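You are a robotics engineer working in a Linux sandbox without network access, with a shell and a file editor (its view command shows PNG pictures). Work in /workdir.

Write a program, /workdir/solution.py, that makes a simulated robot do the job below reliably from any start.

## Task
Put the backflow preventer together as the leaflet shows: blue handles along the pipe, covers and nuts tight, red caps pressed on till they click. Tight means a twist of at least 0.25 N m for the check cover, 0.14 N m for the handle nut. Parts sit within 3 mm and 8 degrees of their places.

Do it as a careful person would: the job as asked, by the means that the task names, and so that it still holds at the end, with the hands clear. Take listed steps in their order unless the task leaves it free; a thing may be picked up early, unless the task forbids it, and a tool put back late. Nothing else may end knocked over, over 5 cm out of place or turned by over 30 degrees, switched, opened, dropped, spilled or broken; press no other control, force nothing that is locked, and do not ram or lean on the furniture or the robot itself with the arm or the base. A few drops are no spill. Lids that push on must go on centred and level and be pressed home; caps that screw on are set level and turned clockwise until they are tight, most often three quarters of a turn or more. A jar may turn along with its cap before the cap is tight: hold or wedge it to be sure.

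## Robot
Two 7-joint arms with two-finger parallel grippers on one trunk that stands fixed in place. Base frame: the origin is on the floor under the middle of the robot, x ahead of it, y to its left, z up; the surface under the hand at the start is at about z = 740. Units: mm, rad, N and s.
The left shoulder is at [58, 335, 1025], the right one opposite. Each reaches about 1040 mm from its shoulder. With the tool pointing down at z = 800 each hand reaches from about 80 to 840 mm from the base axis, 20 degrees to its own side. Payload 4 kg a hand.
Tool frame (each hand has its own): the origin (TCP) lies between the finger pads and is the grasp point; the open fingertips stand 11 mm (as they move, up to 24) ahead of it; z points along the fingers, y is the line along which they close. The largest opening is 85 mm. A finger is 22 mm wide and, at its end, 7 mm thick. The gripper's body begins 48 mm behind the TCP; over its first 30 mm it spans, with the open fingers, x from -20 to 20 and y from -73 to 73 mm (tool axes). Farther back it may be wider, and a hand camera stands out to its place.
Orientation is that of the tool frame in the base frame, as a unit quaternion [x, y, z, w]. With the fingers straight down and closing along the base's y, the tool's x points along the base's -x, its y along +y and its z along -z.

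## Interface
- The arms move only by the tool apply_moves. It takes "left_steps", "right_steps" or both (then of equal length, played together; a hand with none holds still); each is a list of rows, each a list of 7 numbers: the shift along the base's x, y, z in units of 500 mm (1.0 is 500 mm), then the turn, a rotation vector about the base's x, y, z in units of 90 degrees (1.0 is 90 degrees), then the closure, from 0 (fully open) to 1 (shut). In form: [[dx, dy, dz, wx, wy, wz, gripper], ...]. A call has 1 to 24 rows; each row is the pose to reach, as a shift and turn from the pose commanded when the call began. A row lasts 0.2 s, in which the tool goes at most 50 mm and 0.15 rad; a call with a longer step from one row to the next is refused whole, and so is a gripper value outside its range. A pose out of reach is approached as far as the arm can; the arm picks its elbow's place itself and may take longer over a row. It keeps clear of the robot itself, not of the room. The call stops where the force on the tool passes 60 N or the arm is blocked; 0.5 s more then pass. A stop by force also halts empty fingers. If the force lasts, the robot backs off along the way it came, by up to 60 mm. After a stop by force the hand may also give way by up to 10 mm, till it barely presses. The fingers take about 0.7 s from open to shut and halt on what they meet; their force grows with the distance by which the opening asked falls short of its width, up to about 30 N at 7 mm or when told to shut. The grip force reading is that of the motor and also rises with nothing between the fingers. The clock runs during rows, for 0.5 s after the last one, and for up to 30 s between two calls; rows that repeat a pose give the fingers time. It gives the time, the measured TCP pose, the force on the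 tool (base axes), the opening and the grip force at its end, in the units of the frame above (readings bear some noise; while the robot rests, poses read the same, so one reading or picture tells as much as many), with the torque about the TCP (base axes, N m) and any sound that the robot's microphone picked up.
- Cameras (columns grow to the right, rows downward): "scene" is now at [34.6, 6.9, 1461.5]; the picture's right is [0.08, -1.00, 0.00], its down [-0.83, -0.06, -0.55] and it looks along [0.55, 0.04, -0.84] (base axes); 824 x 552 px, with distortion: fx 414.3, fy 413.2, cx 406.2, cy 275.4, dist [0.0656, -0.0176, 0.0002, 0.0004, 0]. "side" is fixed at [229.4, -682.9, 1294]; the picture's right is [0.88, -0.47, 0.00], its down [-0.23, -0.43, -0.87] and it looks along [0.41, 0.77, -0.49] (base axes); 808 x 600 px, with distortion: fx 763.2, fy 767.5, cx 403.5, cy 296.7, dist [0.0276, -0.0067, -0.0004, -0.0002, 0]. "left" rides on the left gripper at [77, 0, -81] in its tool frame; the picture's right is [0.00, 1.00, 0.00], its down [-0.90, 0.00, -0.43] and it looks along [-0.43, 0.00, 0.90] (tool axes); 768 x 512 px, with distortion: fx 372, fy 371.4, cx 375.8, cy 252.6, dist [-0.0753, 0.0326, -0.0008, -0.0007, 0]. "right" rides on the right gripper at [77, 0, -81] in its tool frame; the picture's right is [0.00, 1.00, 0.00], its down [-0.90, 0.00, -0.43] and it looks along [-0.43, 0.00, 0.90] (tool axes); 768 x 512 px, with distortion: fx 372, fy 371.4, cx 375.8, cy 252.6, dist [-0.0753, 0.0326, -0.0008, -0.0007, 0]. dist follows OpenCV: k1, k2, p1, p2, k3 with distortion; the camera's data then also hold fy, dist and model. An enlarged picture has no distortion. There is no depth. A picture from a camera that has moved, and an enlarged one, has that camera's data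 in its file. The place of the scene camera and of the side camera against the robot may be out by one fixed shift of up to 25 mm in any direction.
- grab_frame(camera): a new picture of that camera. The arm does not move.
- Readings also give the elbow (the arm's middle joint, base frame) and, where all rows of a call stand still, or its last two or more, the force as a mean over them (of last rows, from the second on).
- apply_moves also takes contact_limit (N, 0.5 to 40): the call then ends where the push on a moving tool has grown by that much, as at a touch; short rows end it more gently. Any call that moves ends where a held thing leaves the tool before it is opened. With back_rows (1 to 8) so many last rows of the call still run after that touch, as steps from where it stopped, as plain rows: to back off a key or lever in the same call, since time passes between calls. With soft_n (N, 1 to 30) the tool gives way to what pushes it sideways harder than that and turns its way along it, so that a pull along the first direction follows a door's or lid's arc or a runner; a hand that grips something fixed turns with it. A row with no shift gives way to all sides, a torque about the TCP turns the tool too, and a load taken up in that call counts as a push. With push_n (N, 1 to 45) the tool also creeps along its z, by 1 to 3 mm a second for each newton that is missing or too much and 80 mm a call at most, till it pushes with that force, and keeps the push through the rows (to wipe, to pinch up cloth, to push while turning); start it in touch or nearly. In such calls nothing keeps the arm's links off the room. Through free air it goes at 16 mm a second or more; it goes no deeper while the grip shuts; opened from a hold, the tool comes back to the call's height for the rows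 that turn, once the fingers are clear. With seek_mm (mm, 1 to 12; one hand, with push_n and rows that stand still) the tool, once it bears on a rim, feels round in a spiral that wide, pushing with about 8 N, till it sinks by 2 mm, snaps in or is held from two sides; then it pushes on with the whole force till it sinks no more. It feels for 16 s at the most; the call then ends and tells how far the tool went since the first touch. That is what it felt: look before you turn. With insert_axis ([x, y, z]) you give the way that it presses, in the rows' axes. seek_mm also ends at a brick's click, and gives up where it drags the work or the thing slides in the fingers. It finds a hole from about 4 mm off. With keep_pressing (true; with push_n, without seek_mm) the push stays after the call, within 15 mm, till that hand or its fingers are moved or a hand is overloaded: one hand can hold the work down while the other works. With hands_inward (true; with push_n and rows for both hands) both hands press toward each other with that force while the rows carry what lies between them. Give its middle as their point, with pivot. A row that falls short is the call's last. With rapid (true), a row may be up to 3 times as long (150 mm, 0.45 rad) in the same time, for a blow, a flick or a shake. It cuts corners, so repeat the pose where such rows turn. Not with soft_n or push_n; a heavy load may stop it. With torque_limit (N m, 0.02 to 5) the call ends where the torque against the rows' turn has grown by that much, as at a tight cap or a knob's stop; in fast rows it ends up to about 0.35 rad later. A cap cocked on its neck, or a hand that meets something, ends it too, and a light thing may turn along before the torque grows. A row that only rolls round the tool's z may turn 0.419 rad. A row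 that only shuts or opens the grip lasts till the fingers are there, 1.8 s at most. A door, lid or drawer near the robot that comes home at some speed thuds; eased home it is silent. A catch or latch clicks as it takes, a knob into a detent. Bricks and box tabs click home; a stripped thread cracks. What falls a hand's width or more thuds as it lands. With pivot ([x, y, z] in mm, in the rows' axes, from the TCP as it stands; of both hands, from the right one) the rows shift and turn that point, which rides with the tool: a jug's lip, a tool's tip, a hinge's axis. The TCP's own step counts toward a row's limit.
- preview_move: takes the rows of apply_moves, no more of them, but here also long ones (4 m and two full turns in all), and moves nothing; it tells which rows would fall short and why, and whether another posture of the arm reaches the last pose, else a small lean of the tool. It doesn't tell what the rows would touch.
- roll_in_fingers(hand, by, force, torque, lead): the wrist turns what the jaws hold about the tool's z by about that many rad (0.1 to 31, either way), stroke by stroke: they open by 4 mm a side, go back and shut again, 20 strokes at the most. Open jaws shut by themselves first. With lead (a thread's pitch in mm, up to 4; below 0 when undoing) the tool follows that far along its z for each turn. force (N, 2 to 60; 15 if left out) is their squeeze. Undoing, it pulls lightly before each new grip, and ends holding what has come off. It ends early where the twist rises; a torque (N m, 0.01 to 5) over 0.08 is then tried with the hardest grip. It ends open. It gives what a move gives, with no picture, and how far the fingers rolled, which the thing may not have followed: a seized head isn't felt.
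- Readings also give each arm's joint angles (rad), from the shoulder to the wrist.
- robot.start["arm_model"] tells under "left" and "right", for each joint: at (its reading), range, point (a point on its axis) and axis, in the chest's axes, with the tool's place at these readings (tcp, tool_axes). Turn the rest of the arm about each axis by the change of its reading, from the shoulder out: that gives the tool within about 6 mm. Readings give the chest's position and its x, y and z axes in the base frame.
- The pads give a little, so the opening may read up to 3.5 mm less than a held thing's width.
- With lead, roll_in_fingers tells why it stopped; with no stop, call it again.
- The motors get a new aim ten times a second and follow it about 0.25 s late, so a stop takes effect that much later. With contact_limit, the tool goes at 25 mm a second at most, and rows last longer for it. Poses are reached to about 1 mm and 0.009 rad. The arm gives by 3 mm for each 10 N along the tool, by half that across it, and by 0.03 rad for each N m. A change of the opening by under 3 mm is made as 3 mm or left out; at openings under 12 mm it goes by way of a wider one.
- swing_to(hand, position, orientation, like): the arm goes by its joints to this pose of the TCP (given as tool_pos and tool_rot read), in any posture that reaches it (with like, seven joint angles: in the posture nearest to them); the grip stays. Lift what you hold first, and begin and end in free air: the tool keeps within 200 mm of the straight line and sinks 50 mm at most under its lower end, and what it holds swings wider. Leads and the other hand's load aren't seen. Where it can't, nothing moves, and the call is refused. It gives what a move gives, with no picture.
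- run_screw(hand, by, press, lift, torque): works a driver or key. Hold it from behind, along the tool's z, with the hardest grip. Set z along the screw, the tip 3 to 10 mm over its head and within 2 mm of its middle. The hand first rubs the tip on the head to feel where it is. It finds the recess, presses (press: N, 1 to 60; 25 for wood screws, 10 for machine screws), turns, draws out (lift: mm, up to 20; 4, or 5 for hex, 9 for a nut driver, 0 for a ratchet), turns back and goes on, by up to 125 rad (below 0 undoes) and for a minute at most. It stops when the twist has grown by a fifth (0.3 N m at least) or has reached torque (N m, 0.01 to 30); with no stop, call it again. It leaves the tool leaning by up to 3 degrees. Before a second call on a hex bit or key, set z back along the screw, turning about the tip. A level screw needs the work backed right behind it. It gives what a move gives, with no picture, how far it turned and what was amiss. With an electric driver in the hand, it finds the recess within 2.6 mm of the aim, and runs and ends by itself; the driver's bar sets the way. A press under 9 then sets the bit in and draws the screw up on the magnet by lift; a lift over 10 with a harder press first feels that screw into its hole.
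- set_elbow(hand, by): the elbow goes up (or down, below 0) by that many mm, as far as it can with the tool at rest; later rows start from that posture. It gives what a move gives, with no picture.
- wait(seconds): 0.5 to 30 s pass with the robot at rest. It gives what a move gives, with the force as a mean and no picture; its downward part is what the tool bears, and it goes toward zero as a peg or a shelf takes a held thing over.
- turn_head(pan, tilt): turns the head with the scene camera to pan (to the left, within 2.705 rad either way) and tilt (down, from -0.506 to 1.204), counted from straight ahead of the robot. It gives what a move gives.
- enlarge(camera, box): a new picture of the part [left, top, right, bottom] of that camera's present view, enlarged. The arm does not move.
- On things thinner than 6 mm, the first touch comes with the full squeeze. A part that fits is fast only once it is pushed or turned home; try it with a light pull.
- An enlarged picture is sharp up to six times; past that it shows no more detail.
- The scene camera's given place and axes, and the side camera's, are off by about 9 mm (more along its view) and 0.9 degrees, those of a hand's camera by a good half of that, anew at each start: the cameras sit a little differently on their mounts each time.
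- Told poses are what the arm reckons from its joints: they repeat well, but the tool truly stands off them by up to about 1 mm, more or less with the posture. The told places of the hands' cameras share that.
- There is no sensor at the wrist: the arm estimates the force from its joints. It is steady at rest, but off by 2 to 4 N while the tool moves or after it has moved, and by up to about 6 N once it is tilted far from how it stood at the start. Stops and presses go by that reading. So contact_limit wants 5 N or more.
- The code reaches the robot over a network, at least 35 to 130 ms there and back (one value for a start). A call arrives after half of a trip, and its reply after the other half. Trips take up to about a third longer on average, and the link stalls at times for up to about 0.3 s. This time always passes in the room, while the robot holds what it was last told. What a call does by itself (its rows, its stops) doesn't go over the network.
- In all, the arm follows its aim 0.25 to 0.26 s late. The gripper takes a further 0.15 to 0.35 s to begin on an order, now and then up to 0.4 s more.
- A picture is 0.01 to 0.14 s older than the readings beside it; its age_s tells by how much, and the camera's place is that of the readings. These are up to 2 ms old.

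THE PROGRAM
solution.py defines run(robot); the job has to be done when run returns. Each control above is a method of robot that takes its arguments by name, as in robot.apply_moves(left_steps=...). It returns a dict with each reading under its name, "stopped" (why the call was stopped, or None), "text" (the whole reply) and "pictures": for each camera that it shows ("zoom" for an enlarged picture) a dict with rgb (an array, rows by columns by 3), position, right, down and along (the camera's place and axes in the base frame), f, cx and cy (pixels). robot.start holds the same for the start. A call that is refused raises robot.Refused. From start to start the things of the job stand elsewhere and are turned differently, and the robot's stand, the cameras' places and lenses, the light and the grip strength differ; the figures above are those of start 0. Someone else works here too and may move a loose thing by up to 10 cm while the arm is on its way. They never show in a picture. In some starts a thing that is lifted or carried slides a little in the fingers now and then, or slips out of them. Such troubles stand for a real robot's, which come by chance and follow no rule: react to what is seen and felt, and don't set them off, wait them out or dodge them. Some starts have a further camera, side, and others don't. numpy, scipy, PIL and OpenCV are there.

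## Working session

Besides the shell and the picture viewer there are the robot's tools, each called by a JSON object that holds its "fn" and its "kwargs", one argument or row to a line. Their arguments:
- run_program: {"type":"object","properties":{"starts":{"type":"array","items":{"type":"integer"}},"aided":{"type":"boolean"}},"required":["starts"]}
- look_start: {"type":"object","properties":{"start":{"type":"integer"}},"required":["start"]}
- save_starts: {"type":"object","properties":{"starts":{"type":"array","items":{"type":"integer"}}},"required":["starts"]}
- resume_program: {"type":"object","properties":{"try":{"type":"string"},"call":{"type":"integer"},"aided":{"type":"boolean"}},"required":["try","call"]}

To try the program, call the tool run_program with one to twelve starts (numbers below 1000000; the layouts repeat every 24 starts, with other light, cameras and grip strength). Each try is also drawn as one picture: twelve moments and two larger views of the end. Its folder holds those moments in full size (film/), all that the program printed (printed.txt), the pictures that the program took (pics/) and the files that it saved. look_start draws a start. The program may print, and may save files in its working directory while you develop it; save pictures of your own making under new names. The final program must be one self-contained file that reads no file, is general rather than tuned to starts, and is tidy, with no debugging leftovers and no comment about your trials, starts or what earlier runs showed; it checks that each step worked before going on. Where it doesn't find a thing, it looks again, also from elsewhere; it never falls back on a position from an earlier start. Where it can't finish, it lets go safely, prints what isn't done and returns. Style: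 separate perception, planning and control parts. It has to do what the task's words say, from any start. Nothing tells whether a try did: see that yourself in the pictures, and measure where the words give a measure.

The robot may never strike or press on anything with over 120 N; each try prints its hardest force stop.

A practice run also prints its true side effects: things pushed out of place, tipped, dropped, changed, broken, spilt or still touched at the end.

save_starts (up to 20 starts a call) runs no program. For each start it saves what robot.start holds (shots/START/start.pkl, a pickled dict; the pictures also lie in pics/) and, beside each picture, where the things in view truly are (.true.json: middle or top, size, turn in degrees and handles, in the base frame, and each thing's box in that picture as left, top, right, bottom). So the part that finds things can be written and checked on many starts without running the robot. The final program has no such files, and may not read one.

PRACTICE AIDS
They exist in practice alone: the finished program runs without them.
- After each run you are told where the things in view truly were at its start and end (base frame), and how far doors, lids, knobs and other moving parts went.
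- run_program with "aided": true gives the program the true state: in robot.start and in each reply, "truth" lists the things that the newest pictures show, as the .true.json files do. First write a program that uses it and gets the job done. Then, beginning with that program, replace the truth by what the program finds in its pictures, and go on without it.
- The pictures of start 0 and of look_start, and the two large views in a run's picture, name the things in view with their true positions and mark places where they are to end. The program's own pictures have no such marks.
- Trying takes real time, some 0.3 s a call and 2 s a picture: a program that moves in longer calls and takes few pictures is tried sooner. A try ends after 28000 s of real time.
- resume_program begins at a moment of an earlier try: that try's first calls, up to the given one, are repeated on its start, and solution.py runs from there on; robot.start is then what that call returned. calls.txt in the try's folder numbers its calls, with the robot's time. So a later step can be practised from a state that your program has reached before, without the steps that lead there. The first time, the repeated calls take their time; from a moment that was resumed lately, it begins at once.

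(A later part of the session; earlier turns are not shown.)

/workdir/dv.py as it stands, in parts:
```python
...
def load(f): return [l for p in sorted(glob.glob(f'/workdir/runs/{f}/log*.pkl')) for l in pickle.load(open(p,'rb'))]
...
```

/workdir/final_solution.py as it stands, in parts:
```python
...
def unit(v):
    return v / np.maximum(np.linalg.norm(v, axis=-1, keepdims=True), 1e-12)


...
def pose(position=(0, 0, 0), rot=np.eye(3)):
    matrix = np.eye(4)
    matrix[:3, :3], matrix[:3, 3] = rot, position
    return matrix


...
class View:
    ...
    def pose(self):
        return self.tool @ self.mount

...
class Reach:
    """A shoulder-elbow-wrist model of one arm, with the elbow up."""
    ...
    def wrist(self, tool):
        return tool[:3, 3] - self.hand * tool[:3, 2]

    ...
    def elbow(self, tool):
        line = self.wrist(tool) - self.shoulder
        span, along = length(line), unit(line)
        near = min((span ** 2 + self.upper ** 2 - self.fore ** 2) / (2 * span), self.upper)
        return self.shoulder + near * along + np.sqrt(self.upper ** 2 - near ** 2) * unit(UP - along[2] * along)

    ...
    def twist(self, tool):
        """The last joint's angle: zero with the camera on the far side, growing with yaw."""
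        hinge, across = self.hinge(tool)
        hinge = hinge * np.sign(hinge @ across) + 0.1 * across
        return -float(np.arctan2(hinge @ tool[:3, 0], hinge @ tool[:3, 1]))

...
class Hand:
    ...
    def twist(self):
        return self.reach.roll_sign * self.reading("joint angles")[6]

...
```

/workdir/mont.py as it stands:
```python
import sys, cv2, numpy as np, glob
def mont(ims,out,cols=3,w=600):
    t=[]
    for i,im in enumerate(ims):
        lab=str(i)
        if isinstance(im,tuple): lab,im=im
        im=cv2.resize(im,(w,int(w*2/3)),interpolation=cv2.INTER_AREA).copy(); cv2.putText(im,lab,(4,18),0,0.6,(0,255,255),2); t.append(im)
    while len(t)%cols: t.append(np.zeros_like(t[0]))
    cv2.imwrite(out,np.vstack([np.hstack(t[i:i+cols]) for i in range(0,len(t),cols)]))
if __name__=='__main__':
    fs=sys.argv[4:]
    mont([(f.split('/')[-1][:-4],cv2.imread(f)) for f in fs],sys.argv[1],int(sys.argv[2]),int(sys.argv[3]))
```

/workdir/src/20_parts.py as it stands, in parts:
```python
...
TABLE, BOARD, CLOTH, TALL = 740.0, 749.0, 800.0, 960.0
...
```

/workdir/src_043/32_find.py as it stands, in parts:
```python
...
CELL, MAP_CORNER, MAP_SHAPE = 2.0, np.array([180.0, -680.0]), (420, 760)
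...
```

```bash
cd /workdir && grep -l "leant on" runs/*/say.txt; grep -h "leant on" runs/0{25_start31,31_start79,31_start86}/say.txt | cut -c1-250; head -c 1500 runs/044_start208/calls.txt; cat > t_elb.py <<'E'
import pickle,glob,numpy as np,sys
rows=[]
for d in sorted(glob.glob('runs/04[234]_*')):
    for p in sorted(glob.glob(d+'/log*.pkl')):
        for l in pickle.load(open(p,'rb')):
            h=l['cam']; s=l['state']
            rows.append((d[5:],l['n'],h,np.array(s[h+'_tool_pos']),np.array(s[h+'_tool_rot']),np.array(s[h+'_elbow']),np.array(s[h+'_joint angles'])))
pickle.dump(rows,open('tmp/elb.pkl','wb'))
print(len(rows))
E
python3 t_elb.py
```

```text
runs/007_start16/say.txt
runs/025_start31/say.txt
runs/026_start62/say.txt
runs/026_start64/say.txt
runs/031_start79/say.txt
runs/031_start86/say.txt
runs/044_start208/say.txt
  .27 124.5  left_st=22 [552.9, 336.8, 933.2] F[0.1, -0.5, -1.0] T-0.07 o85.1/0.1 q[-1.3, -0.5, 1.4] the left upper arm leant on something, up to 25 N stops so far: 1 stopped in row 11 (left hand): the arm was blocked; the commanded pose is now the m
  .28 128.6  left_st=11 [587.2, 255.0, 923.6] F[0.2, -0.7, 0.6] T-0.12 o85.1/0.1 q[-1.6, -1.6, 3.1] the left upper arm leant on something, up to 10 N stops so far: 1
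  .30 132.4  left_st=20 [534.0, 219.9, 923.8] F[-1.2, -1.1, 0.0] T0.06 o85.1/0.0 q[-1.7, -1.3, 2.9] the left upper arm leant on something, up to 65 N hardest press of base, trunk or arm so far: 63 N stops so far: 2 stopped in row 7 (left hand): the a
  .32 137.2  left_st=24 [544.5, 239.0, 926.7] F[-0.4, 0.0, -0.8] T-0.06 o85.1/0.1 q[-1.6, -1.0, 2.1] the left upper arm leant on something, up to 43 N hardest press of base, trunk or arm so far: 63 N stops so far: 3 stopped in row 8 (left hand): the 
  .744 1525.2  left_st=22 [465.1, 143.2, 810.1] F[1.2, 0.8, -2.5] T-0.24 o53.6/45.0 q[-1.1, 0.3, -0.3] the left upper arm leant on something, up to 23 N stops so far: 1 stopped in row 16 (left hand): the arm was blocked (upper arm on something outsid
  .745 1526.6  left_st=8 [455.6, 145.1, 807.7] F[1.2, -1.3, -0.6] T0.0 o53.6/44.4 q[-1.1, 0.3, -0.4] the left upper arm leant on something, up to 35 N stops so far: 2 stopped in row 3 (left hand): the arm was blocked (upper arm on something outside);
  .746 1528.8  left_st=7 [447.3, 139.2, 809.8] F[0.2, 0.2, -3.7] T-0.01 o53.6/44.1 q[-1.1, 0.2, -0.5] the left upper arm leant on something, up to 71 N hardest press of base, trunk or arm so far: 70 N stops so far: 3 stopped in row 2 (left hand): the
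  .469 927.9  right_s=24 [565.4, -38.2, 895.9] F[-0.5, -0.2, -0.8] T-0.15 o8.9/37.3 q[-1.8, 0.6, 1.0] the right upper arm leant on something, up to 20 N stops so far: 1 stopped in row 24 (right hand): the arm was blocked (upper arm on something outsi
  .470 932.2  right_s=18 [438.0, 192.7, 792.6] F[0.2, 0.5, -0.2] T0.04 o8.9/36.5 q[-0.6, 1.2, -0.2] the right upper arm leant on something, up to 9 N stops so far: 1
  .607 1242.8  right_s=24 [567.2, -35.7, 895.3] F[0.3, 0.4, -1.7] T-0.11 o8.9/37.3 q[-1.8, 0.6, 1.1] the right upper arm leant on something, up to 6 N stops so far: 1
  .608 1243.9  right_s=2 [566.4, -35.4, 894.8] F[0.4, 0.9, -1.4] T-0.12 o8.9/36.9 q[-1.8, 0.6, 1.1] the right upper arm leant on something, up to 6 N stops so far: 1
  .610 1245.5  right_s=4 [565.1, -31.2, 878.2] F[0.0, -0.1, -1.4] T-0.04 o8.9/36.7 q[-1.7, 0.6, 1.2] the right upper arm leant on something, up to 36 N hardest press of base, trunk or arm so far: 36 N stops so far: 1
  .611 1246.8  right_s=3 [567.2, -36.1, 875.3] F[-0.7, -0.5, -1.2] T-0.08 o8.9/37.0 q[-1.7, 0.6, 1.2] the right upper arm leant on something, up to 42 N hardest press of base, trunk or arm so far: 41 N stops so far: 1
  .614 1248.5  right_s=3 [566.1, -36.4, 873.5] F[-0.4, -0.2, -2.0] T-0.07 o8.9/36.2 q[-1.7, 0.5, 1.2] the right upper arm leant on something, up to 28 N hardest press of base, trunk or arm so far: 41 N stops so far: 1
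1 5.2 s apply_moves
2 7.0 s apply_moves
3 12.2 s apply_moves
4 14.1 s apply_moves
5 14.1 s grab_frame
6 16.1 s apply_moves
7 16.1 s grab_frame
8 18.1 s apply_moves
9 18.1 s grab_frame
10 20.7 s apply_moves
11 20.7 s grab_frame
12 22.7 s apply_moves
13 22.7 s grab_frame
14 24.7 s apply_moves
15 24.7 s grab_frame
16 26.2 s apply_moves
17 29.7 s apply_moves
18 29.8 s grab_frame
19 31.7 s apply_moves
20 31.8 s grab_frame
21 33.8 s apply_moves
22 33.8 s grab_frame
23 36.6 s apply_moves
24 36.6 s grab_frame
25 38.6 s apply_moves
26 38.6 s grab_frame
27 40.6 s apply_moves
28 40.6 s grab_frame
29 47.2 s apply_moves
30 47.3 s grab_frame
31 47.4 s enlarge
32 51.9 s apply_moves
33 52.0 s grab_frame
34 52.0 s enlarge
35 57.2 s apply_moves
36 57.2 s grab_frame
37 57.3 s enlarge
38 62.2 s apply_moves
39 62.2 s grab_frame
40 65.2 s apply_moves
41 67.1 s apply_moves
42 72.4 s apply_moves
43 77.3 s apply_moves
44 78.5 s apply_moves
45 80.9 s apply_moves
46 82.2 s apply_moves
47 86.1 s apply_moves
48 86.1 s grab_frame
49 86.2 s enlarge
50 88.9 s apply_moves
51 89.0 s grab_frame
52 89.0 s enlarge
53 91.8 s apply_moves
54 91.8 s grab_frame
55 91.9 s enlarge
56 94.7 s apply_moves
57 94.8 s grab_frame
58 94.9 s enlarge
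59 98.3 s apply_moves
60 98.3 s grab_frame
61 98.4 s enlarge
62 103.3 s apply_moves
63 108.5 s apply_moves
64 110.2 s apply_moves
65 110.3 s grab_frame
66 110.4 s enlarge
67 113.1 s apply_moves
68 113.2 s grab_frame
69 113.2 s enlarge
70 116.6 s apply_moves
71 116.7 s grab_frame
72 6057
```

```bash
cd /workdir && cat > t_elb2.py <<'E'
import pickle,numpy as np,collections
np.set_printoptions(precision=2,suppress=True,linewidth=200)
rows=pickle.load(open('tmp/elb.pkl','rb'))
by=collections.defaultdict(list)
for r in rows: by[r[0],r[2]].append(r)
for k,v in sorted(by.items()):
    s=1 if k[1]=='left' else -1
    r=max(v,key=lambda r:s*r[5][1]); lo=min(v,key=lambda r:r[5][2]); 
    print(k,int(k[0].split('start')[1])%24,'outmost elbow',r[5],'tool',r[3],'| lowest',lo[5], '| back',min(r[5][0] for r in v))
s0=pickle.load(open('shots/0/start.pkl','rb'))
print(s0['arm_model']['left'])
for r in by['044_start208','left']:
    if 374<=r[1]<=395: print(r[1],r[3],r[5],r[6])
E
python3 t_elb2.py; ls runs/044_start208 runs/044_start208/film; ls shots | head -40
```

```text
('042_start171', 'left') 3 outmost elbow [ 394.8  561.9 1127.1] tool [596.4 200.  841.7] | lowest [ 394.8  561.9 1127.1] | back 94.9
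('042_start171', 'right') 3 outmost elbow [ 162. -342. 1433.] tool [ 534.4 -240.  1009.9] | lowest [ 202.1   35.1 1178.9] | back 105.0
('042_start177', 'left') 9 outmost elbow [ 336.   507.1 1287.9] tool [645.2 308.5 790.1] | lowest [ 426.1  203.  1190. ] | back 99.0
('042_start177', 'right') 9 outmost elbow [ 374.1 -442.  1280.8] tool [596.9 -93.6 872. ] | lowest [ 450.1 -297.  1180.2] | back 107.9
('042_start178', 'left') 10 outmost elbow [ 282.9  552.9 1304.1] tool [585.8 409.1 792.1] | lowest [ 432.1  442.  1186. ] | back 95.0
('042_start178', 'right') 10 outmost elbow [ 276.  -399.9 1378.9] tool [ 719.9 -370.8 1010. ] | lowest [ 449.1 -295.2 1181.9] | back 106.0
('042_start180', 'left') 12 outmost elbow [ 250.1  477.  1370.2] tool [ 694.7  520.1 1010. ] | lowest [ 420.1  228.9 1217.8] | back 98.9
('042_start180', 'right') 12 outmost elbow [ 252.  -446.  1381.1] tool [ 509.5 -393.2  861.7] | lowest [ 452.  -341.1 1175.9] | back 106.1
('042_start181', 'left') 13 outmost elbow [ 147.9  494.  1402. ] tool [322.5 389.1 852.3] | lowest [ 430.1  236.1 1202.1] | back 99.2
('042_start181', 'right') 13 outmost elbow [ 313.2 -511.  1308. ] tool [ 529.1 -325.2  868.9] | lowest [ 451.9 -295.  1173.1] | back 112.1
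('042_start183', 'left') 15 outmost elbow [ 371.   513.  1240.9] tool [791.2 490.2 842.3] | lowest [ 431.   463.  1172.9] | back 99.3
('042_start183', 'right') 15 outmost elbow [ 277.9 -420.9 1372.9] tool [ 720.  -370.  1009.9] | lowest [ 444.  -405.9 1179. ] | back 105.9
('042_start188', 'left') 20 outmost elbow [ 216.8  573.1 1331.2] tool [463.4 477.8 855.2] | lowest [ 415.   135.9 1139.9] | back 87.9
('042_start188', 'right') 20 outmost elbow [ 277.9 -343.1 1383.9] tool [ 720.1 -370.1 1010.6] | lowest [ 317.9  -32.  1172.2] | back 103.9
('042_start191', 'left') 23 outmost elbow [ 280.1  604.1 1257. ] tool [594.8 417.2 791. ] | lowest [ 436.   182.9 1144.2] | back 84.9
('042_start191', 'right') 23 outmost elbow [ 277.  -407.8 1376.9] tool [ 719.5 -370.  1009.9] | lowest [ 245.9    4.8 1197.9] | back 106.0
('043_start192', 'left') 0 outmost elbow [ 322.9  513.  1297. ] tool [635.2 359.8 791.6] | lowest [ 441.1  397.1 1190.8] | back 95.9
('043_start192', 'right') 0 outmost elbow [ 283.1 -460.2 1356.9] tool [ 719.9 -369.7 1010.1] | lowest [ 455.  -367.9 1165.1] | back 107.2
('043_start193', 'left') 1 outmost elbow [ 347.9  464.1 1301.1] tool [627.3 450.2 850.6] | lowest [ 420.2  427.  1221. ] | back 96.0
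('043_start193', 'right') 1 outmost elbow [ 365.9 -424.9 1297.2] tool [ 640.4 -338.8  855.3] | lowest [ 445.2 -279.1 1188. ] | back 106.0
('043_start194', 'left') 2 outmost elbow [ 286.9  655.  1167.1] tool [480.6 226.3 851.4] | lowest [ 286.9  655.  1167.1] | back 97.8
('043_start194', 'right') 2 outmost elbow [ 277.  -364.2 1384.2] tool [ 720.5 -370.  1009.6] | lowest [ 301.1  -16.  1168.1] | back 104.0
('043_start196', 'left') 4 outmost elbow [ 331.   561.2 1249. ] tool [608.4 180.8 891.9] | lowest [ 388.1   94.9 1142.9] | back 96.0
('043_start196', 'right') 4 outmost elbow [ 358.1 -445.  1297.9] tool [ 624.7 -346.5  854.5] | lowest [ 473.  -333.9 1106. ] | back 105.9
('043_start198', 'left') 6 outmost elbow [ 385.  593. 1069.] tool [590.6 116.9 841.4] | lowest [ 385.  593. 1069.] | back 101.0
('043_start198', 'right') 6 outmost elbow [ 364.8 -455.  1286.8] tool [ 615.9 -320.5  866.5] | lowest [ 442.1 -271.8 1193.1] | back 105.7
('043_start199', 'left') 7 outmost elbow [ 370.1  529.1 1227.1] tool [644.9 400.2 780.8] | lowest [ 381.1  140.9 1221. ] | back 97.1
('043_start199', 'right') 7 outmost elbow [ 288.2 -579.  1277.1] tool [ 585.9 -329.2  791.1] | lowest [ 451.8 -419.  1149. ] | back 108.9
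('043_start200', 'left') 8 outmost elbow [ 369.9  489.  1260.8] tool [639.6 617.9 854.3] | lowest [-23.1 -80.  980.1] | back -23.1
('043_start200', 'right') 8 outmost elbow [ 165.7 -354.1 1430.9] tool [ 534.3 -239.6 1010. ] | lowest [ 441.  -211.9 1158.8] | back 104.9
('043_start204', 'left') 12 outmost elbow [ 253.9  461.1 1374.1] tool [ 695.   520.2 1010.4] | lowest [ 414.9  418.1 1232.8] | back 98.9
('043_start204', 'right') 12 outmost elbow [ 323.7 -503.9 1303. ] tool [ 523.2 -303.6  867.9] | lowest [ 455.8 -368.1 1163. ] | back 113.0
('044_start203', 'left') 11 outmost elbow [ 242.8  515.8 1355. ] tool [ 694.6  519.7 1010.1] | lowest [ 454.   363.9 1170.1] | back 96.0
('044_start203', 'right') 11 outmost elbow [ 336.1 -512.1 1285. ] tool [ 635.2 -278.6  791.9] | lowest [ 456.  -238.2 1134. ] | back 108.0
('044_start206', 'left') 14 outmost elbow [ 421.   542.9 1060.1] tool [564.7  38.4 843. ] | lowest [ 421.   542.9 1060.1] | back 97.0
('044_start206', 'right') 14 outmost elbow [ 361.9 -427.  1301.1] tool [ 641.6 -353.8  854.6] | lowest [ 429.  -304.1 1226. ] | back 105.1
('044_start208', 'left') 16 outmost elbow [ 405.   497.9 1198. ] tool [535.6  22.8 861. ] | lowest [ 442.9  448.9 1152.1] | back 99.9
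('044_start208', 'right') 16 outmost elbow [ 317.9 -436.  1339. ] tool [ 535.6 -407.6  804.5] | lowest [ 459.1 -317.  1157. ] | back 107.0
('044_start209', 'left') 17 outmost elbow [ 323.   540.9 1275.9] tool [635.  310.4 791.6] | lowest [ 453.9  364.  1168.1] | back 99.2
('044_start209', 'right') 17 outmost elbow [ 352.9 -465.  1295. ] tool [ 635.1 -228.3  792.2] | lowest [ 448.  -344.1 1188.1] | back 106.0
('044_start210', 'left') 18 outmost elbow [ 328.   585.  1224.9] tool [619.9 494.6 813.4] | lowest [ 433.   393.1 1208.9] | back 99.0
('044_start210', 'right') 18 outmost elbow [ 371.1 -458.1 1277. ] tool [ 602.1 -268.   866.6] | lowest [ 454. -299. 1169.] | back 110.0
('044_start211', 'left') 19 outmost elbow [ 305.9  529.9 1301. ] tool [586.  309.9 791.3] | lowest [ 409.   137.9 1162.1] | back 97.1
('044_start211', 'right') 19 outmost elbow [ 270.2 -465.1 1364. ] tool [ 501.8 -379.   859.6] | lowest [ 450.1 -311.  1183. ] | back 104.8
('044_start214', 'left') 22 outmost elbow [ 287.9  510.8 1327.9] tool [529.1 421.4 842.6] | lowest [ 416.   474.9 1194.9] | back 97.9
('044_start214', 'right') 22 outmost elbow [ 316.3 -587.1 1239. ] tool [ 592.  -604.1  845.8] | lowest [ 450.  -367.1 1178. ] | back 108.9
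('044_start220', 'left') 4 outmost elbow [ 323.   616.9 1185. ] tool [609.7 203.3 864.9] | lowest [ 380.   581.  1132.9] | back 98.3
('044_start220', 'right') 4 outmost elbow [ 275.  -409.9 1377.1] tool [ 719.9 -370.4 1010.2] | lowest [ 429.2 -193.9 1173.9] | back 106.7
{'at': [-0.34366, 0.40387, -0.82502, 1.38684, 0.29252, 1.47725, 2.67454], 'range': [[-3.05433, 3.05433], [-2.19911, 2.19911], [-3.05433, 3.05433], [0.03491, 2.53073], [-3.05433, 3.05433], [-2.04204, 2.04204], [-3.05433, 3.05433]], 'point': [[60.0, 330.0, -128.4], [58.2, 335.1, 0.0], [133.9, 368.9, 193.5], [209.1, 391.3, 388.7], [391.7, 292.1, 371.0], [485.8, 244.4, 361.1], [485.5, 244.1, 193.6]], 'axis': [[0.0, 0.0, -1.0], [-0.3369, 0.9415, 0.0], [0.37, 0.1324, 0.9195], [0.4074, 0.8664, -0.2887], [0.8886, -0.449, -0.0939], [0.4509, 0.8926, -0.0016], [-0.0011, -0.0012, -1.0]], 'slides': [False, False, False, False, False, False, False], 'tcp': [485.3, 243.9, 51.6], 'tool_axes': [[-1.0, 0.0007, 0.0011], [0.0007, 1.0, -0.0012], [-0.0011, -0.0012, -1.0]]}
376 [576.5 443.5 848.8] [ 319.   439.9 1338. ] [-0.38  0.74 -0.28  1.48  0.23  0.96  0.04]
378 [582.6 449.7 848.7] [ 317.1  383.1 1354. ] [-0.18  0.67  0.24  1.62 -0.46  0.81 -1.77]
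381 [584.8 436.4 849. ] [ 311.1  478.1 1328. ] [-0.51  0.78 -0.68  1.61  0.83  0.94  1.58]
389 [585.  466.5 845.6] [ 315.8  492.2 1317. ] [-0.54  0.81 -0.52  1.42  0.44  1.02  1.32]
391 [591.4 461.9 845.8] [ 363.1  431.  1297.9] [-0.3   0.86  0.04  1.21 -0.19  1.24 -0.63]
393 [579.  457.7 846.3] [ 321.1  346.8 1355. ] [-0.04  0.66  0.43  1.69 -0.6   0.76 -1.99]
runs/044_start208:
calls.txt
film
film.png
log00.pkl
log01.pkl
log02.pkl
log03.pkl
log04.pkl
pics
printed.txt
say.txt
solution.py

runs/044_start208/film:
00_0s.png
01_37s.png
02_98s.png
03_151s.png
04_268s.png
05_385s.png
06_595s.png
07_826s.png
08_1061s.png
09_1280s.png
10_1665s.png
11_1948s.png
0
1
10
11
12
13
14
15
16
17
18
19
2
20
21
22
23
3
4
5
6
7
8
9
```

```bash
cd /workdir && rm -f tmp/a.png; python3 - <<'E'
import cv2,numpy as np,glob
ims=[]
for n in (16,14,7,2):
    f=sorted(glob.glob(f'shots/{n}/pics/*scene.png'))[0]; ims.append(cv2.resize(cv2.imread(f),(660,440)))
a=cv2.resize(cv2.imread('runs/044_start208/film/06_595s.png'),(660,440)); b=cv2.resize(cv2.imread('runs/044_start208/film/03_151s.png'),(660,440))
cv2.imwrite('tmp/a.png',np.vstack([np.hstack(ims[:2]),np.hstack(ims[2:]),np.hstack([a,b])]))
E
```

```text
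(no output)
```

View /workdir/tmp/a.png

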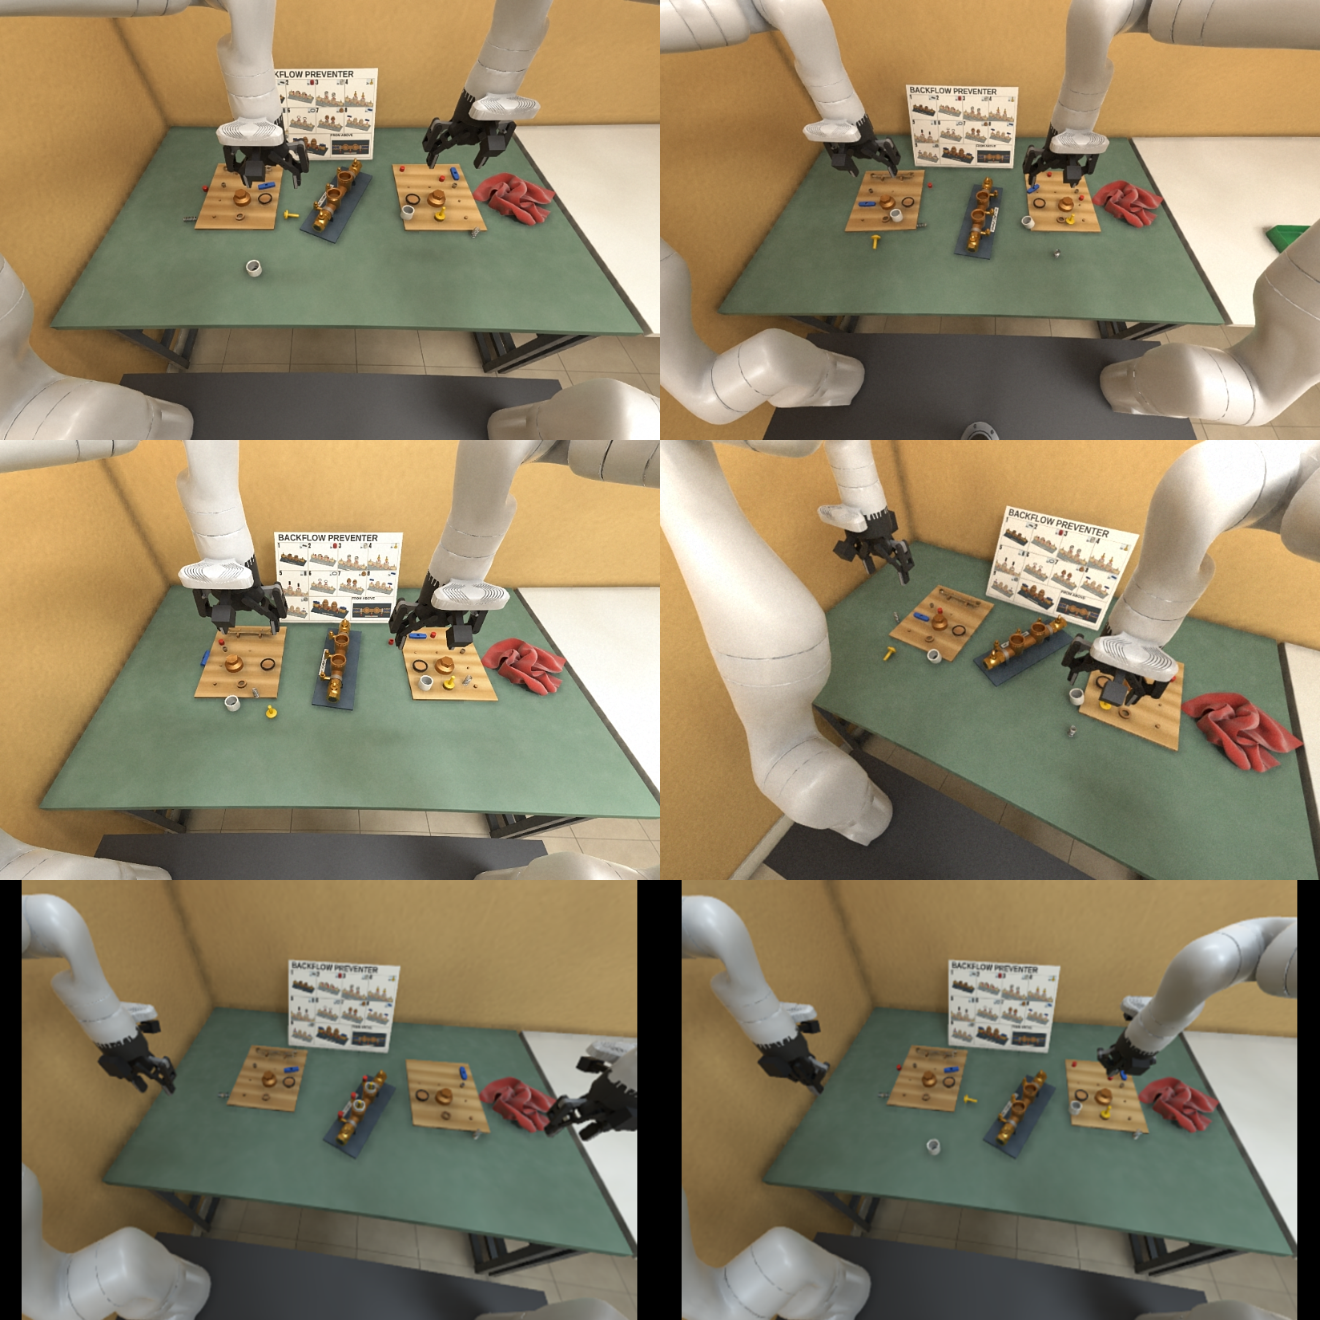

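```bash
cd /workdir && cat > t_wall.py <<'E'
from dv import *
for n in range(24):
    s=pickle.load(open(f'shots/{n}/start.pkl','rb')); p=s['pictures']['scene']; rgb=np.asarray(p['rgb'])
    hsv=cv2.cvtColor(cv2.GaussianBlur(rgb,(5,5),0),cv2.COLOR_RGB2HSV)
    m=((hsv[...,0]>35)&(hsv[...,0]<100)&(hsv[...,1]>25)).astype(np.uint8)
    m=cv2.morphologyEx(m,cv2.MORPH_OPEN,np.ones((5,5)))
    k,lab,st,_=cv2.connectedComponentsWithStats(m); m=lab==1+np.argmax(st[1:,4])
    v,u=np.nonzero(m); K=np.array([[p['f'],0,p['cx']],[0,p.get('fy',p['f']),p['cy']],[0,0,1]])
    xy=cv2.undistortPoints(np.c_[u,v].astype(np.float32)[:,None],K,np.array(p.get('dist',[0]*5)))[:,0]
    R=np.c_[p['right'],p['down'],p['along']]; d=np.c_[xy,np.ones(len(xy))]@R.T; P=np.array(p['position'])+d*((740-p['position'][2])/d[:,2])[:,None]
    print(n,'left edge y at x=',[(x,int(P[abs(P[:,0]-x)<15,1].max())) for x in (300,400,500,600,800) if (abs(P[:,0]-x)<15).any()],'near x',int(P[:,0].min()),'far',int(P[:,0].max()))
rows=pickle.load(open('tmp/elb.pkl','rb')); s0=pickle.load(open('shots/0/start.pkl','rb'))
for h in ('left','right'):
    r=Reach(s0['arm_model'][h],np.array(s0['chest position'])); D=[]
    for _,n,hh,p,q,e,j in rows:
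        if hh!=h: continue
        T=pose(p,Rotation.from_quat(q).as_matrix()); ax=unit(r.wrist(T)-r.shoulder)
        a=r.elbow(T)-r.shoulder; b=e-r.shoulder; a-=ax*(a@ax); b-=ax*(b@ax)
        D.append((r.twist(T),np.arctan2(np.cross(b,a)@ax,a@b),r.wrist(T)[1],e[1],r.elbow(T)[1]))
    D=np.array(D); print(h,r.upper,r.fore,r.hand,r.shoulder)
    for t in np.arange(-3,3.1,0.5):
        m=abs(D[:,0]-t)<0.25
        if m.sum()>3: print('  twist',t,m.sum(),np.percentile(D[m,1],[2,20,50,80,98]), 'wrist far out', np.percentile(D[m&(abs(D[:,2])>400),1],[5,50,95]) if (m&(abs(D[:,2])>400)).sum()>2 else '')
E
python3 t_wall.py
```

```text
0 left edge y at x= [(300, 770), (400, 773), (500, 772), (600, 772), (800, 770)] near x 264 far 1087
1 left edge y at x= [(300, 749), (400, 750), (500, 751), (600, 752), (800, 754)] near x 179 far 1019
2 left edge y at x= [(300, 690), (400, 802), (500, 882), (600, 876), (800, 875)] near x 184 far 1025
3 left edge y at x= [(300, 659), (400, 713), (500, 792), (600, 878), (800, 878)] near x 264 far 1152
4 left edge y at x= [(300, 701), (400, 803), (500, 849), (600, 851), (800, 829)] near x 191 far 831
5 left edge y at x= [(300, 743), (400, 742), (500, 742), (600, 742), (800, 742)] near x 213 far 1057
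6 left edge y at x= [(300, 736), (400, 736), (500, 735), (600, 734), (800, 732)] near x 189 far 1027
7 left edge y at x= [(300, 647), (400, 646), (500, 645), (600, 644), (800, 641)] near x 190 far 1034
8 left edge y at x= [(300, 692), (400, 717), (500, 788), (600, 872), (800, 909)] near x 218 far 1079
9 left edge y at x= [(300, 763), (400, 764), (500, 766), (600, 765), (800, 767)] near x 259 far 1097
10 left edge y at x= [(300, 524), (400, 548), (500, 584), (600, 343), (800, 344)] near x 226 far 1096
11 left edge y at x= [(300, 706), (400, 704), (500, 702), (600, 700), (800, 696)] near x 225 far 1066
12 left edge y at x= [(300, 665), (400, 664), (500, 664), (600, 662), (800, 661)] near x 209 far 1014
13 left edge y at x= [(300, 657), (400, 658), (500, 658), (600, 658), (800, 660)] near x 206 far 1066
14 left edge y at x= [(300, 749), (400, 749), (500, 750), (600, 750), (800, 753)] near x 225 far 1059
15 left edge y at x= [(400, 716), (500, 715), (600, 715), (800, 713)] near x 316 far 1148
16 left edge y at x= [(300, 673), (400, 673), (500, 672), (600, 672), (800, 669)] near x 271 far 1139
17 left edge y at x= [(300, 746), (400, 747), (500, 749), (600, 749), (800, 751)] near x 260 far 943
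18 left edge y at x= [(300, 648), (400, 667), (500, 732), (600, 709), (800, 230)] near x 193 far 811
19 left edge y at x= [(300, 739), (400, 737), (500, 738), (600, 738), (800, 738)] near x 231 far 1080
20 left edge y at x= [(300, 677), (400, 760), (500, 823), (600, 822), (800, 821)] near x 225 far 1051
21 left edge y at x= [(300, 652), (400, 652), (500, 653), (600, 653), (800, 653)] near x 208 far 1050
22 left edge y at x= [(300, 690), (400, 687), (500, 684), (600, 681), (800, 674)] near x 243 far 945
23 left edge y at x= [(300, 846), (400, 842), (500, 842), (600, 841), (800, 839)] near x 210 far 984
left 420.733811334435 314.4904768033525 309.5008077533886 [  58.3  335.1 1024.7]
  twist -2.5 60 [-0.07  0.21  0.53  0.69  0.85] wrist far out [0.14 0.36 0.59]
  twist -2.0 189 [0.04 0.19 0.45 0.68 0.9 ] wrist far out [0.03 0.25 0.75]
  twist -1.5 107 [-0.28  0.16  0.39  0.56  0.84] wrist far out [-0.35  0.15  0.65]
  twist -1.0 107 [-0.35  0.05  0.25  0.58  0.78] wrist far out [-0.08  0.17  0.25]
  twist -0.5 527 [-0.23 -0.02  0.13  0.34  0.56] wrist far out [-0.15  0.12  0.46]
  twist 0.0 1282 [-0.41 -0.03  0.16  0.43  0.68] wrist far out [-0.26  0.07  0.62]
  twist 0.5 469 [-0.68 -0.1   0.09  0.39  0.75] wrist far out [-0.12  0.56  0.76]
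  twist 1.0 149 [-0.64 -0.19  0.01  0.28  0.74] wrist far out [-0.64 -0.24  0.29]
  twist 1.5 131 [-0.61 -0.37 -0.23 -0.05  0.34] wrist far out [-0.53 -0.27 -0.03]
  twist 2.0 274 [-0.56 -0.34 -0.14  0.08  0.29] wrist far out [-0.53 -0.27  0.15]
  twist 2.5 21 [-0.49 -0.35 -0.25 -0.05  0.09] wrist far out [-0.49 -0.26  0.03]
right 420.7991563679756 314.4043733792518 309.50132471445096 [  60.1 -335.4 1024.7]
  twist -2.5 37 [-0.29 -0.11  0.07  0.21  0.4 ] wrist far out 
  twist -2.0 203 [-0.3  -0.12  0.01  0.24  0.41] wrist far out [-0.12  0.32  0.47]
  twist -1.5 52 [-0.44 -0.27  0.11  0.31  0.39] wrist far out 
  twist -1.0 197 [-0.58 -0.36 -0.21 -0.02  0.2 ] wrist far out 
  twist -0.5 451 [-0.58 -0.39 -0.19 -0.02  0.2 ] wrist far out 
  twist 0.0 1357 [-0.65 -0.47 -0.29 -0.09  0.11] wrist far out [-0.27 -0.02  0.06]
  twist 0.5 145 [-0.6  -0.48 -0.32 -0.03  0.06] wrist far out [-0.6  -0.48  0.11]
  twist 1.0 50 [-0.76 -0.64 -0.48 -0.22 -0.05] wrist far out 
  twist 1.5 50 [-0.83 -0.63 -0.46 -0.28  0.07] wrist far out 
  twist 2.0 124 [-0.87 -0.76 -0.62 -0.43 -0.24] wrist far out 
  twist 2.5 67 [-0.86 -0.7  -0.61 -0.42  0.  ] wrist far out 
  twist 3.0 6 [-0.47 -0.39  0.46  0.49  0.52] wrist far out 
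```

```bash
cd /workdir && grep -n "class Survey" -A48 src/32_find.py && grep -n "^def map_ground" -B22 -A40 src/32_find.py && sed -n 1,73p src/42_plan.py
```

```text
36:class Survey:
37-    """Views of the table, with what is already known in them left out."""
38-
39-    def __init__(self, views, known=()):
40-        self.views, self.known, self.clear = views, list(known), [view.clear_of(known) for view in views]
41-
42-    def leave_out(self, solids):
43-        self.known += solids
44-        self.clear = [clear * view.clear_of(solids) for view, clear in zip(self.views, self.clear)]
45-
46-    def confine(self, area):
47-        """Leaves out what does not stand against this area of the table."""
48-        for view, clear in zip(self.views, self.clear):
49-            clear *= cv2.warpPerspective(np.uint8(area), map_to_picture(view, TABLE), tuple(map(int, view.size)))
50-
51-    def showing(self, point, count):
52-        """The nearest views that show the point and what is round it."""
53-        around = point + 15 * np.array([X, Y, -X, -Y])
54-        views = [view for view, clear in zip(self.views, self.clear) if view.shows(around).all()
55-                 and clear[tuple(np.int32(view.project(around).T[::-1]))].any()]
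56-        return sorted(views, key=lambda view: length(view.eye - point))[:count]
57-
58-    def images(self, *names):
59-        return [clear * np.minimum(sum(likeness(name, *view.colours) for name in names), 1)
60-                for view, clear in zip(self.views, self.clear)]
61-
62-    def laid(self, images, height):
63-        return np.array([from_above(view, image, height) for view, image in zip(self.views, images)])
64-
65-    def agreed(self, images, height):
66-        """The mean of the images over the views that show each cell at this height."""
67-        return self.laid(images, height).sum(0) / (self.laid(self.clear, height).sum(0) + 0.3)
68-
69-
70-def stamp(heights, shape, where):
71-    """Raises a map of heights to a solid's upper faces."""
72-    points = apply(where, shape.vertices)
73-    faces = shape.faces[shape.normals @ where[2, :3] > 0.01]
74-    tops, layer = points[faces, 2].max(1), np.zeros_like(heights)
75-    corners = np.rint((points[:, 1::-1] - MAP_CORNER[::-1]) / CELL).astype(np.int32)
76-    for k in np.argsort(tops):
77-        cv2.fillConvexPoly(layer, corners[faces[k]], float(tops[k]))
78-    np.maximum(heights, layer, out=heights)
79-
80-
81-@dataclass
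82-class Ground:
83-    """The fixed things: the heights of table, boards and whatever is large; where the table is, and where bare."""
84-    heights: np.ndarray
87-
88-
89-def hull(points):
90-    """The map of the convex hull of these (column, row) cells."""
91-    return cv2.fillConvexPoly(np.zeros(MAP_SHAPE, np.uint8), cv2.convexHull(np.int32(points)), 1) > 0
92-
93-
94-def opened(image, radius):
95-    """The map without what is narrower than a disc of this radius."""
96-    return cv2.morphologyEx(np.float32(image), cv2.MORPH_OPEN, disc(radius))
97-
98-
99-def closed(image, radius):
100-    """The map without the gaps that are narrower than a disc of this radius."""
101-    return cv2.morphologyEx(np.float32(image), cv2.MORPH_CLOSE, disc(radius))
102-
103-
104-def depth_in(area):
105-    """For each cell, how far it lies inside the area."""
106-    return cv2.distanceTransform(np.uint8(area), cv2.DIST_L2, 5) * CELL
107-
108-
109:def map_ground(survey, body):
110-    """A cell is as high as the lowest point over it through which table, board or cloth was seen.
111-    What is taller than the cloth is the leaflet, which leans away from the robot."""
112-    table, plate = survey.images("table"), np.zeros(MAP_SHAPE, np.float32)
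113-    stamp(plate, block((-172, -72, 0), (172, 72, 1)), body)
114-    green = opened(survey.agreed(table, TABLE) > 0.5, 8) > 0
115-    corners = np.argwhere(green)[:, ::-1]
116-    top, room = hull(corners), hull(np.vstack([corners, corners * (1, 0)]))
117-    wood = opened((survey.agreed(survey.images("wood"), BOARD) > 0.5) & top & (plate == 0), 8)
118-    patches, _ = ndimage.label(opened(closed(wood, 14), 36))
119-    boards = np.zeros(MAP_SHAPE, bool)
120-    for patch in np.flatnonzero(np.bincount(patches.ravel()) * CELL ** 2 > 8000)[1:]:
121-        boards |= hull(np.rint(cv2.boxPoints(cv2.minAreaRect(np.float32(np.argwhere(patches == patch)[:, ::-1])))))
122-    cloth = cv2.dilate(opened(survey.agreed(survey.images("cap"), CLOTH - 30) > 0.4, 15), disc(30)) > 0
123-    lowest = np.float32(np.select([boards | (plate > 0) | ~top, cloth], [TABLE, CLOTH], TALL))
124-    bare, beside = np.zeros(MAP_SHAPE, bool), cv2.dilate(np.uint8(green), disc(30)) & top
125-    for view, seen in zip(survey.views, survey.laid(table, TABLE) * beside > 0.8):
126-        bare |= seen
127-        eye = (view.eye[1::-1] - MAP_CORNER[::-1]) / CELL
128-        for height in np.arange(TABLE, min(TALL, view.eye[2] - 50), 15):
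129-            shrink = (view.eye[2] - height) / (view.eye[2] - TABLE)
130-            through = cv2.warpAffine(np.uint8(seen & green | boards), np.c_[shrink * np.eye(2), (1 - shrink) * eye],
131-                                     MAP_SHAPE[::-1]) > 0
132-            lowest[through] = np.minimum(lowest[through], height)
133-    lowest[bare] = TABLE
134-    large = np.minimum(lowest, cv2.dilate(opened(closed(lowest, 4), 40), disc(20)))
135-    ramp = 2 * CELL * np.arange(MAP_SHAPE[0])[:, None]
136-    large = np.where(large > CLOTH + 40, np.minimum.accumulate(large - ramp) + ramp, large)
137-    return Ground(np.float32(np.select([~room, boards], [TALL, BOARD], large)), top, bare & ~boards)
138-
139-
140-def find_body(survey, shape=BODY, mount_doubt=None):
141-    """Finds the plate by its colour, then fits the body's shape to it either way round."""
142-    plate = survey.agreed(survey.images("plate"), TABLE + 10)[::2, ::2]
143-    offsets = np.moveaxis(np.mgrid[-48:49, -48:49], 0, -1) * 2 * CELL
144-    guesses = []
145-    for yaw in np.radians(np.arange(0, 180, 3)):
146-        along, across = np.abs(offsets @ level(yaw)[:2]), np.abs(offsets @ level(yaw + np.pi / 2)[:2])
147-        inside = (along < 160) & (across < 60)
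148-        score = cv2.filter2D(plate, -1, np.float32(inside) * 2 - ((along < 176) & (across < 76)),
149-                             borderType=cv2.BORDER_CONSTANT)


# ======================================================================================
# Planning: routes, viewpoints, grips, and where to set a part down
# ======================================================================================

def box_points(low, high, step):
    """Points on the faces of a box."""
    points = np.array(list(itertools.product(*(np.linspace(a, b, int(np.ceil((b - a) / step)) + 1)
                                               for a, b in zip(low, high)))))
    return points[((points == low) | (points == high)).any(1)]


@lru_cache(None)
def finger_points(opening):
    gap, tip = opening / 2, fingertip(opening)
    finger = np.vstack([box_points((-11, gap, tip - 14), (11, gap + 7.5, tip), 4),
                        box_points((-11, gap, tip - 44), (11, gap + 15, tip - 14), 8),
                        box_points((-18, gap, -48), (18, min(gap + 38, 73), tip - 44), 12)])
    return np.vstack([finger, finger * (1, -1, 1)])


HAND_POINTS = np.vstack([box_points(low, high, 16) for low, high in (
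    ((-20, -73, -78), (20, 73, -48)), ((-40, -45, -160), (45, 45, -78)), ((45, -22, -120), (105, 22, -68)),
    ((-45, -47, -190), (78, 47, -158)), ((-45, -45, -340), (45, 45, -190)))])


class Terrain:
    """A map of heights, which tells how far points stay above it."""

    def __init__(self, heights, solids=()):
        self.heights = heights.copy()
        for shape, where in solids:
            stamp(self.heights, shape, where)
        self.widened = lru_cache(None)(lambda by: cv2.dilate(self.heights, disc(by)))

    def gap(self, where, points, aside=0):
        points = apply(where, points)
        return float((points[:, 2] - self.widened(aside)[cells(points)]).min())


class Scene:
    """What is known of the table: the ground, the body, the parts on it, and the loose ones."""

    def __init__(self):
        self.ground, self.body = None, None
        self.fitted = {}            # (kind, place): the part's pose in the body's frame
        self.loose, self.dismissed, self.pegs = [], [], []

    def assembly(self, without=None):
        return [(BODY, self.body)] + [(key[0].shape, self.body @ where)
                                      for key, where in self.fitted.items() if key != without]

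    def terrain(self, without=None):
        if self.ground is None:
            return Terrain(np.full(MAP_SHAPE, TALL - 30, np.float32))
        pegs = [peg for peg in self.pegs
                if not (without and on_peg(without) and length(peg[1][:3, 3] - without.middle) < 8)]
        loose = [part.solid for part in self.loose if part is not without]
        return Terrain(self.ground.heights, self.assembly() + pegs + loose)

    def free_places(self, kind):
        return [place for place in kind.places if (kind, place) not in self.fitted]

    def is_fitted(self, part):
        """Whether a part that has been seen is one of those already fitted."""
        return any(kind is part.kind and length(apply(self.body @ where, kind.middle) - part.middle) < 12
                   for (kind, _), where in self.fitted.items())

    def parts(self, kind):
        return [part for part in self.loose if part.kind is kind]
```

```bash
cd /workdir && grep -n "TALL\b" src/*.py | head -30; sed -n 1,35p src/32_find.py; cat > t_elb3.py <<'E'
from dv import *
import collections
W=dict(zip(range(24),[772,751,876,878,850,742,735,645,909,766,None,702,663,658,750,715,672,749,None,738,822,653,684,842]))
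rows=pickle.load(open('tmp/elb.pkl','rb')); by=collections.defaultdict(list)
for r in rows:
    if r[2]=='left': by[r[0]].append(r)
for k,v in by.items():
    lay=int(k.split('start')[1])%24
    wy=max((r[3]-309.5*Rotation.from_quat(r[4]).as_matrix()[:,2])[1] for r in v); ey=max(r[5][1] for r in v)
    G=[f for l in pickle.load(open(f'runs/{k}/log00.pkl','rb')) for f in l.get('fits',[]) if 'ground' in f][0]
    H=G['ground'][0]; ys=MAP_CORNER[1]+CELL*np.arange(H.shape[1]); out=[]
    for x in (300,450,600,750):
        ok=H[int((x-MAP_CORNER[0])/CELL)]<TALL-1; out.append((int(ys[ok].min()),int(ys[ok].max())))
    print(k,lay,'wall',W[lay],'wrist %.0f elbow %.0f'%(wy,ey),out)
E
python3 t_elb3.py
```

```text
src/20_parts.py:8:TABLE, BOARD, CLOTH, TALL = 740.0, 749.0, 800.0, 960.0
src/32_find.py:123:    lowest = np.float32(np.select([boards | (plate > 0) | ~top, cloth], [TABLE, CLOTH], TALL))
src/32_find.py:128:        for height in np.arange(TABLE, min(TALL, view.eye[2] - 50), 15):
src/32_find.py:137:    return Ground(np.float32(np.select([~room, boards], [TALL, BOARD], large)), top, bare & ~boards)
src/42_plan.py:56:            return Terrain(np.full(MAP_SHAPE, TALL - 30, np.float32))
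src/42_plan.py:78:        heights = np.array([min(p[2, 3] + max(25 - terrain.gap(p, points, 12), 0), TALL + 70) for p in way])
src/62_look.py:44:        hand.play(hand.line(shifted(hand.aim, max(TALL - hand.aim[2, 3], 0) * UP)))
src/66_job.py:135:                    hand.move(hand.reach.pulled_in(shifted(hand.aim, 30 * UP * (hand.aim[2, 3] < TALL - 60))), step=8)
src/66_job.py:137:                elif hand.aim[2, 3] < TALL - 60:


# ======================================================================================
# Perception: maps of the table, and finding the body and the parts
# ======================================================================================

CELL, MAP_CORNER, MAP_SHAPE = 2.0, np.array([180.0, -680.0]), (420, 760)


def cells(points):
    """The map's row and column under each point."""
    index = np.clip(np.rint((points[..., :2] - MAP_CORNER) / CELL), 0, np.array(MAP_SHAPE) - 1).astype(np.intp)
    return index[..., 0], index[..., 1]


def cell_points(rows, columns, height):
    return np.stack([MAP_CORNER[0] + CELL * rows, MAP_CORNER[1] + CELL * columns, height + 0 * rows], -1)


def disc(radius):
    return cv2.getStructuringElement(cv2.MORPH_ELLIPSE, (2 * round(radius / CELL) + 1,) * 2)


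def map_to_picture(view, height):
    """The homography from the map, at this height, to the view's pixels."""
    plane = np.array([[0, CELL, MAP_CORNER[0]], [CELL, 0, MAP_CORNER[1]], [0, 0, height], [0, 0, 1]])
    return np.c_[np.diag([*view.focal, 1])[:, :2], [*view.centre, 1]] @ inverse(view.pose)[:3] @ plane


def from_above(view, image, height):
    """An image of the view laid onto the map, as if all in it were at this height."""
    return cv2.warpPerspective(image, map_to_picture(view, height), MAP_SHAPE[::-1],
                               flags=cv2.INTER_LINEAR | cv2.WARP_INVERSE_MAP)


042_start171 3 wall 878 wrist 608 elbow 562 [(-554, 832), (-554, 832), (-554, 832), (-554, 832)]
042_start177 9 wall 766 wrist 572 elbow 507 [(-654, 732), (-654, 732), (-654, 732), (-654, 730)]
042_start178 10 wall None wrist 614 elbow 553 [(-554, 832), (-554, 832), (-554, 832), (-554, 832)]
042_start180 12 wall 663 wrist 521 elbow 477 [(-678, 680), (-672, 680), (-666, 680), (-660, 680)]
042_start181 13 wall 658 wrist 520 elbow 494 [(-678, 630), (-672, 630), (-668, 630), (-662, 630)]
042_start183 15 wall 715 wrist 520 elbow 513 [(-656, 732), (-656, 732), (-654, 732), (-652, 732)]
042_start188 20 wall 822 wrist 592 elbow 573 [(-552, 832), (-552, 832), (-552, 832), (-552, 832)]
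042_start191 23 wall 842 wrist 584 elbow 604 [(-556, 830), (-556, 830), (-556, 830), (-556, 830)]
043_start192 0 wall 772 wrist 616 elbow 513 [(-604, 784), (-604, 784), (-604, 784), (-604, 784)]
043_start193 1 wall 751 wrist 529 elbow 464 [(-652, 734), (-650, 734), (-650, 734), (-648, 734)]
043_start194 2 wall 876 wrist 669 elbow 655 [(-504, 838), (-504, 838), (-504, 838), (-504, 838)]
043_start196 4 wall 850 wrist 649 elbow 561 [(-554, 832), (-554, 832), (-554, 832), (-554, 832)]
043_start198 6 wall 735 wrist 631 elbow 593 [(-650, 732), (-650, 732), (-650, 732), (-650, 732)]
043_start199 7 wall 645 wrist 521 elbow 529 [(-678, 630), (-674, 630), (-668, 630), (-662, 630)]
043_start200 8 wall 909 wrist 667 elbow 489 [(-504, 838), (-504, 838), (-504, 838), (-504, 838)]
043_start204 12 wall 663 wrist 521 elbow 461 [(-674, 684), (-668, 684), (-662, 684), (-654, 684)]
044_start203 11 wall 702 wrist 520 elbow 516 [(-646, 682), (-640, 682), (-634, 682), (-630, 682)]
044_start206 14 wall 750 wrist 521 elbow 543 [(-656, 732), (-652, 732), (-650, 732), (-646, 732)]
044_start208 16 wall 672 wrist 522 elbow 498 [(-650, 682), (-648, 682), (-646, 682), (-644, 682)]
044_start209 17 wall 749 wrist 520 elbow 541 [(-648, 732), (-644, 732), (-640, 732), (-638, 732)]
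044_start210 18 wall None wrist 587 elbow 585 [(-652, 732), (-652, 732), (-650, 732), (-650, 732)]
044_start211 19 wall 738 wrist 521 elbow 530 [(-652, 732), (-652, 732), (-652, 732), (-650, 732)]
044_start214 22 wall 684 wrist 525 elbow 511 [(-658, 684), (-652, 684), (-648, 684), (-642, 684)]
044_start220 4 wall 850 wrist 650 elbow 617 [(-554, 830), (-554, 830), (-554, 830), (-554, 830)]
```

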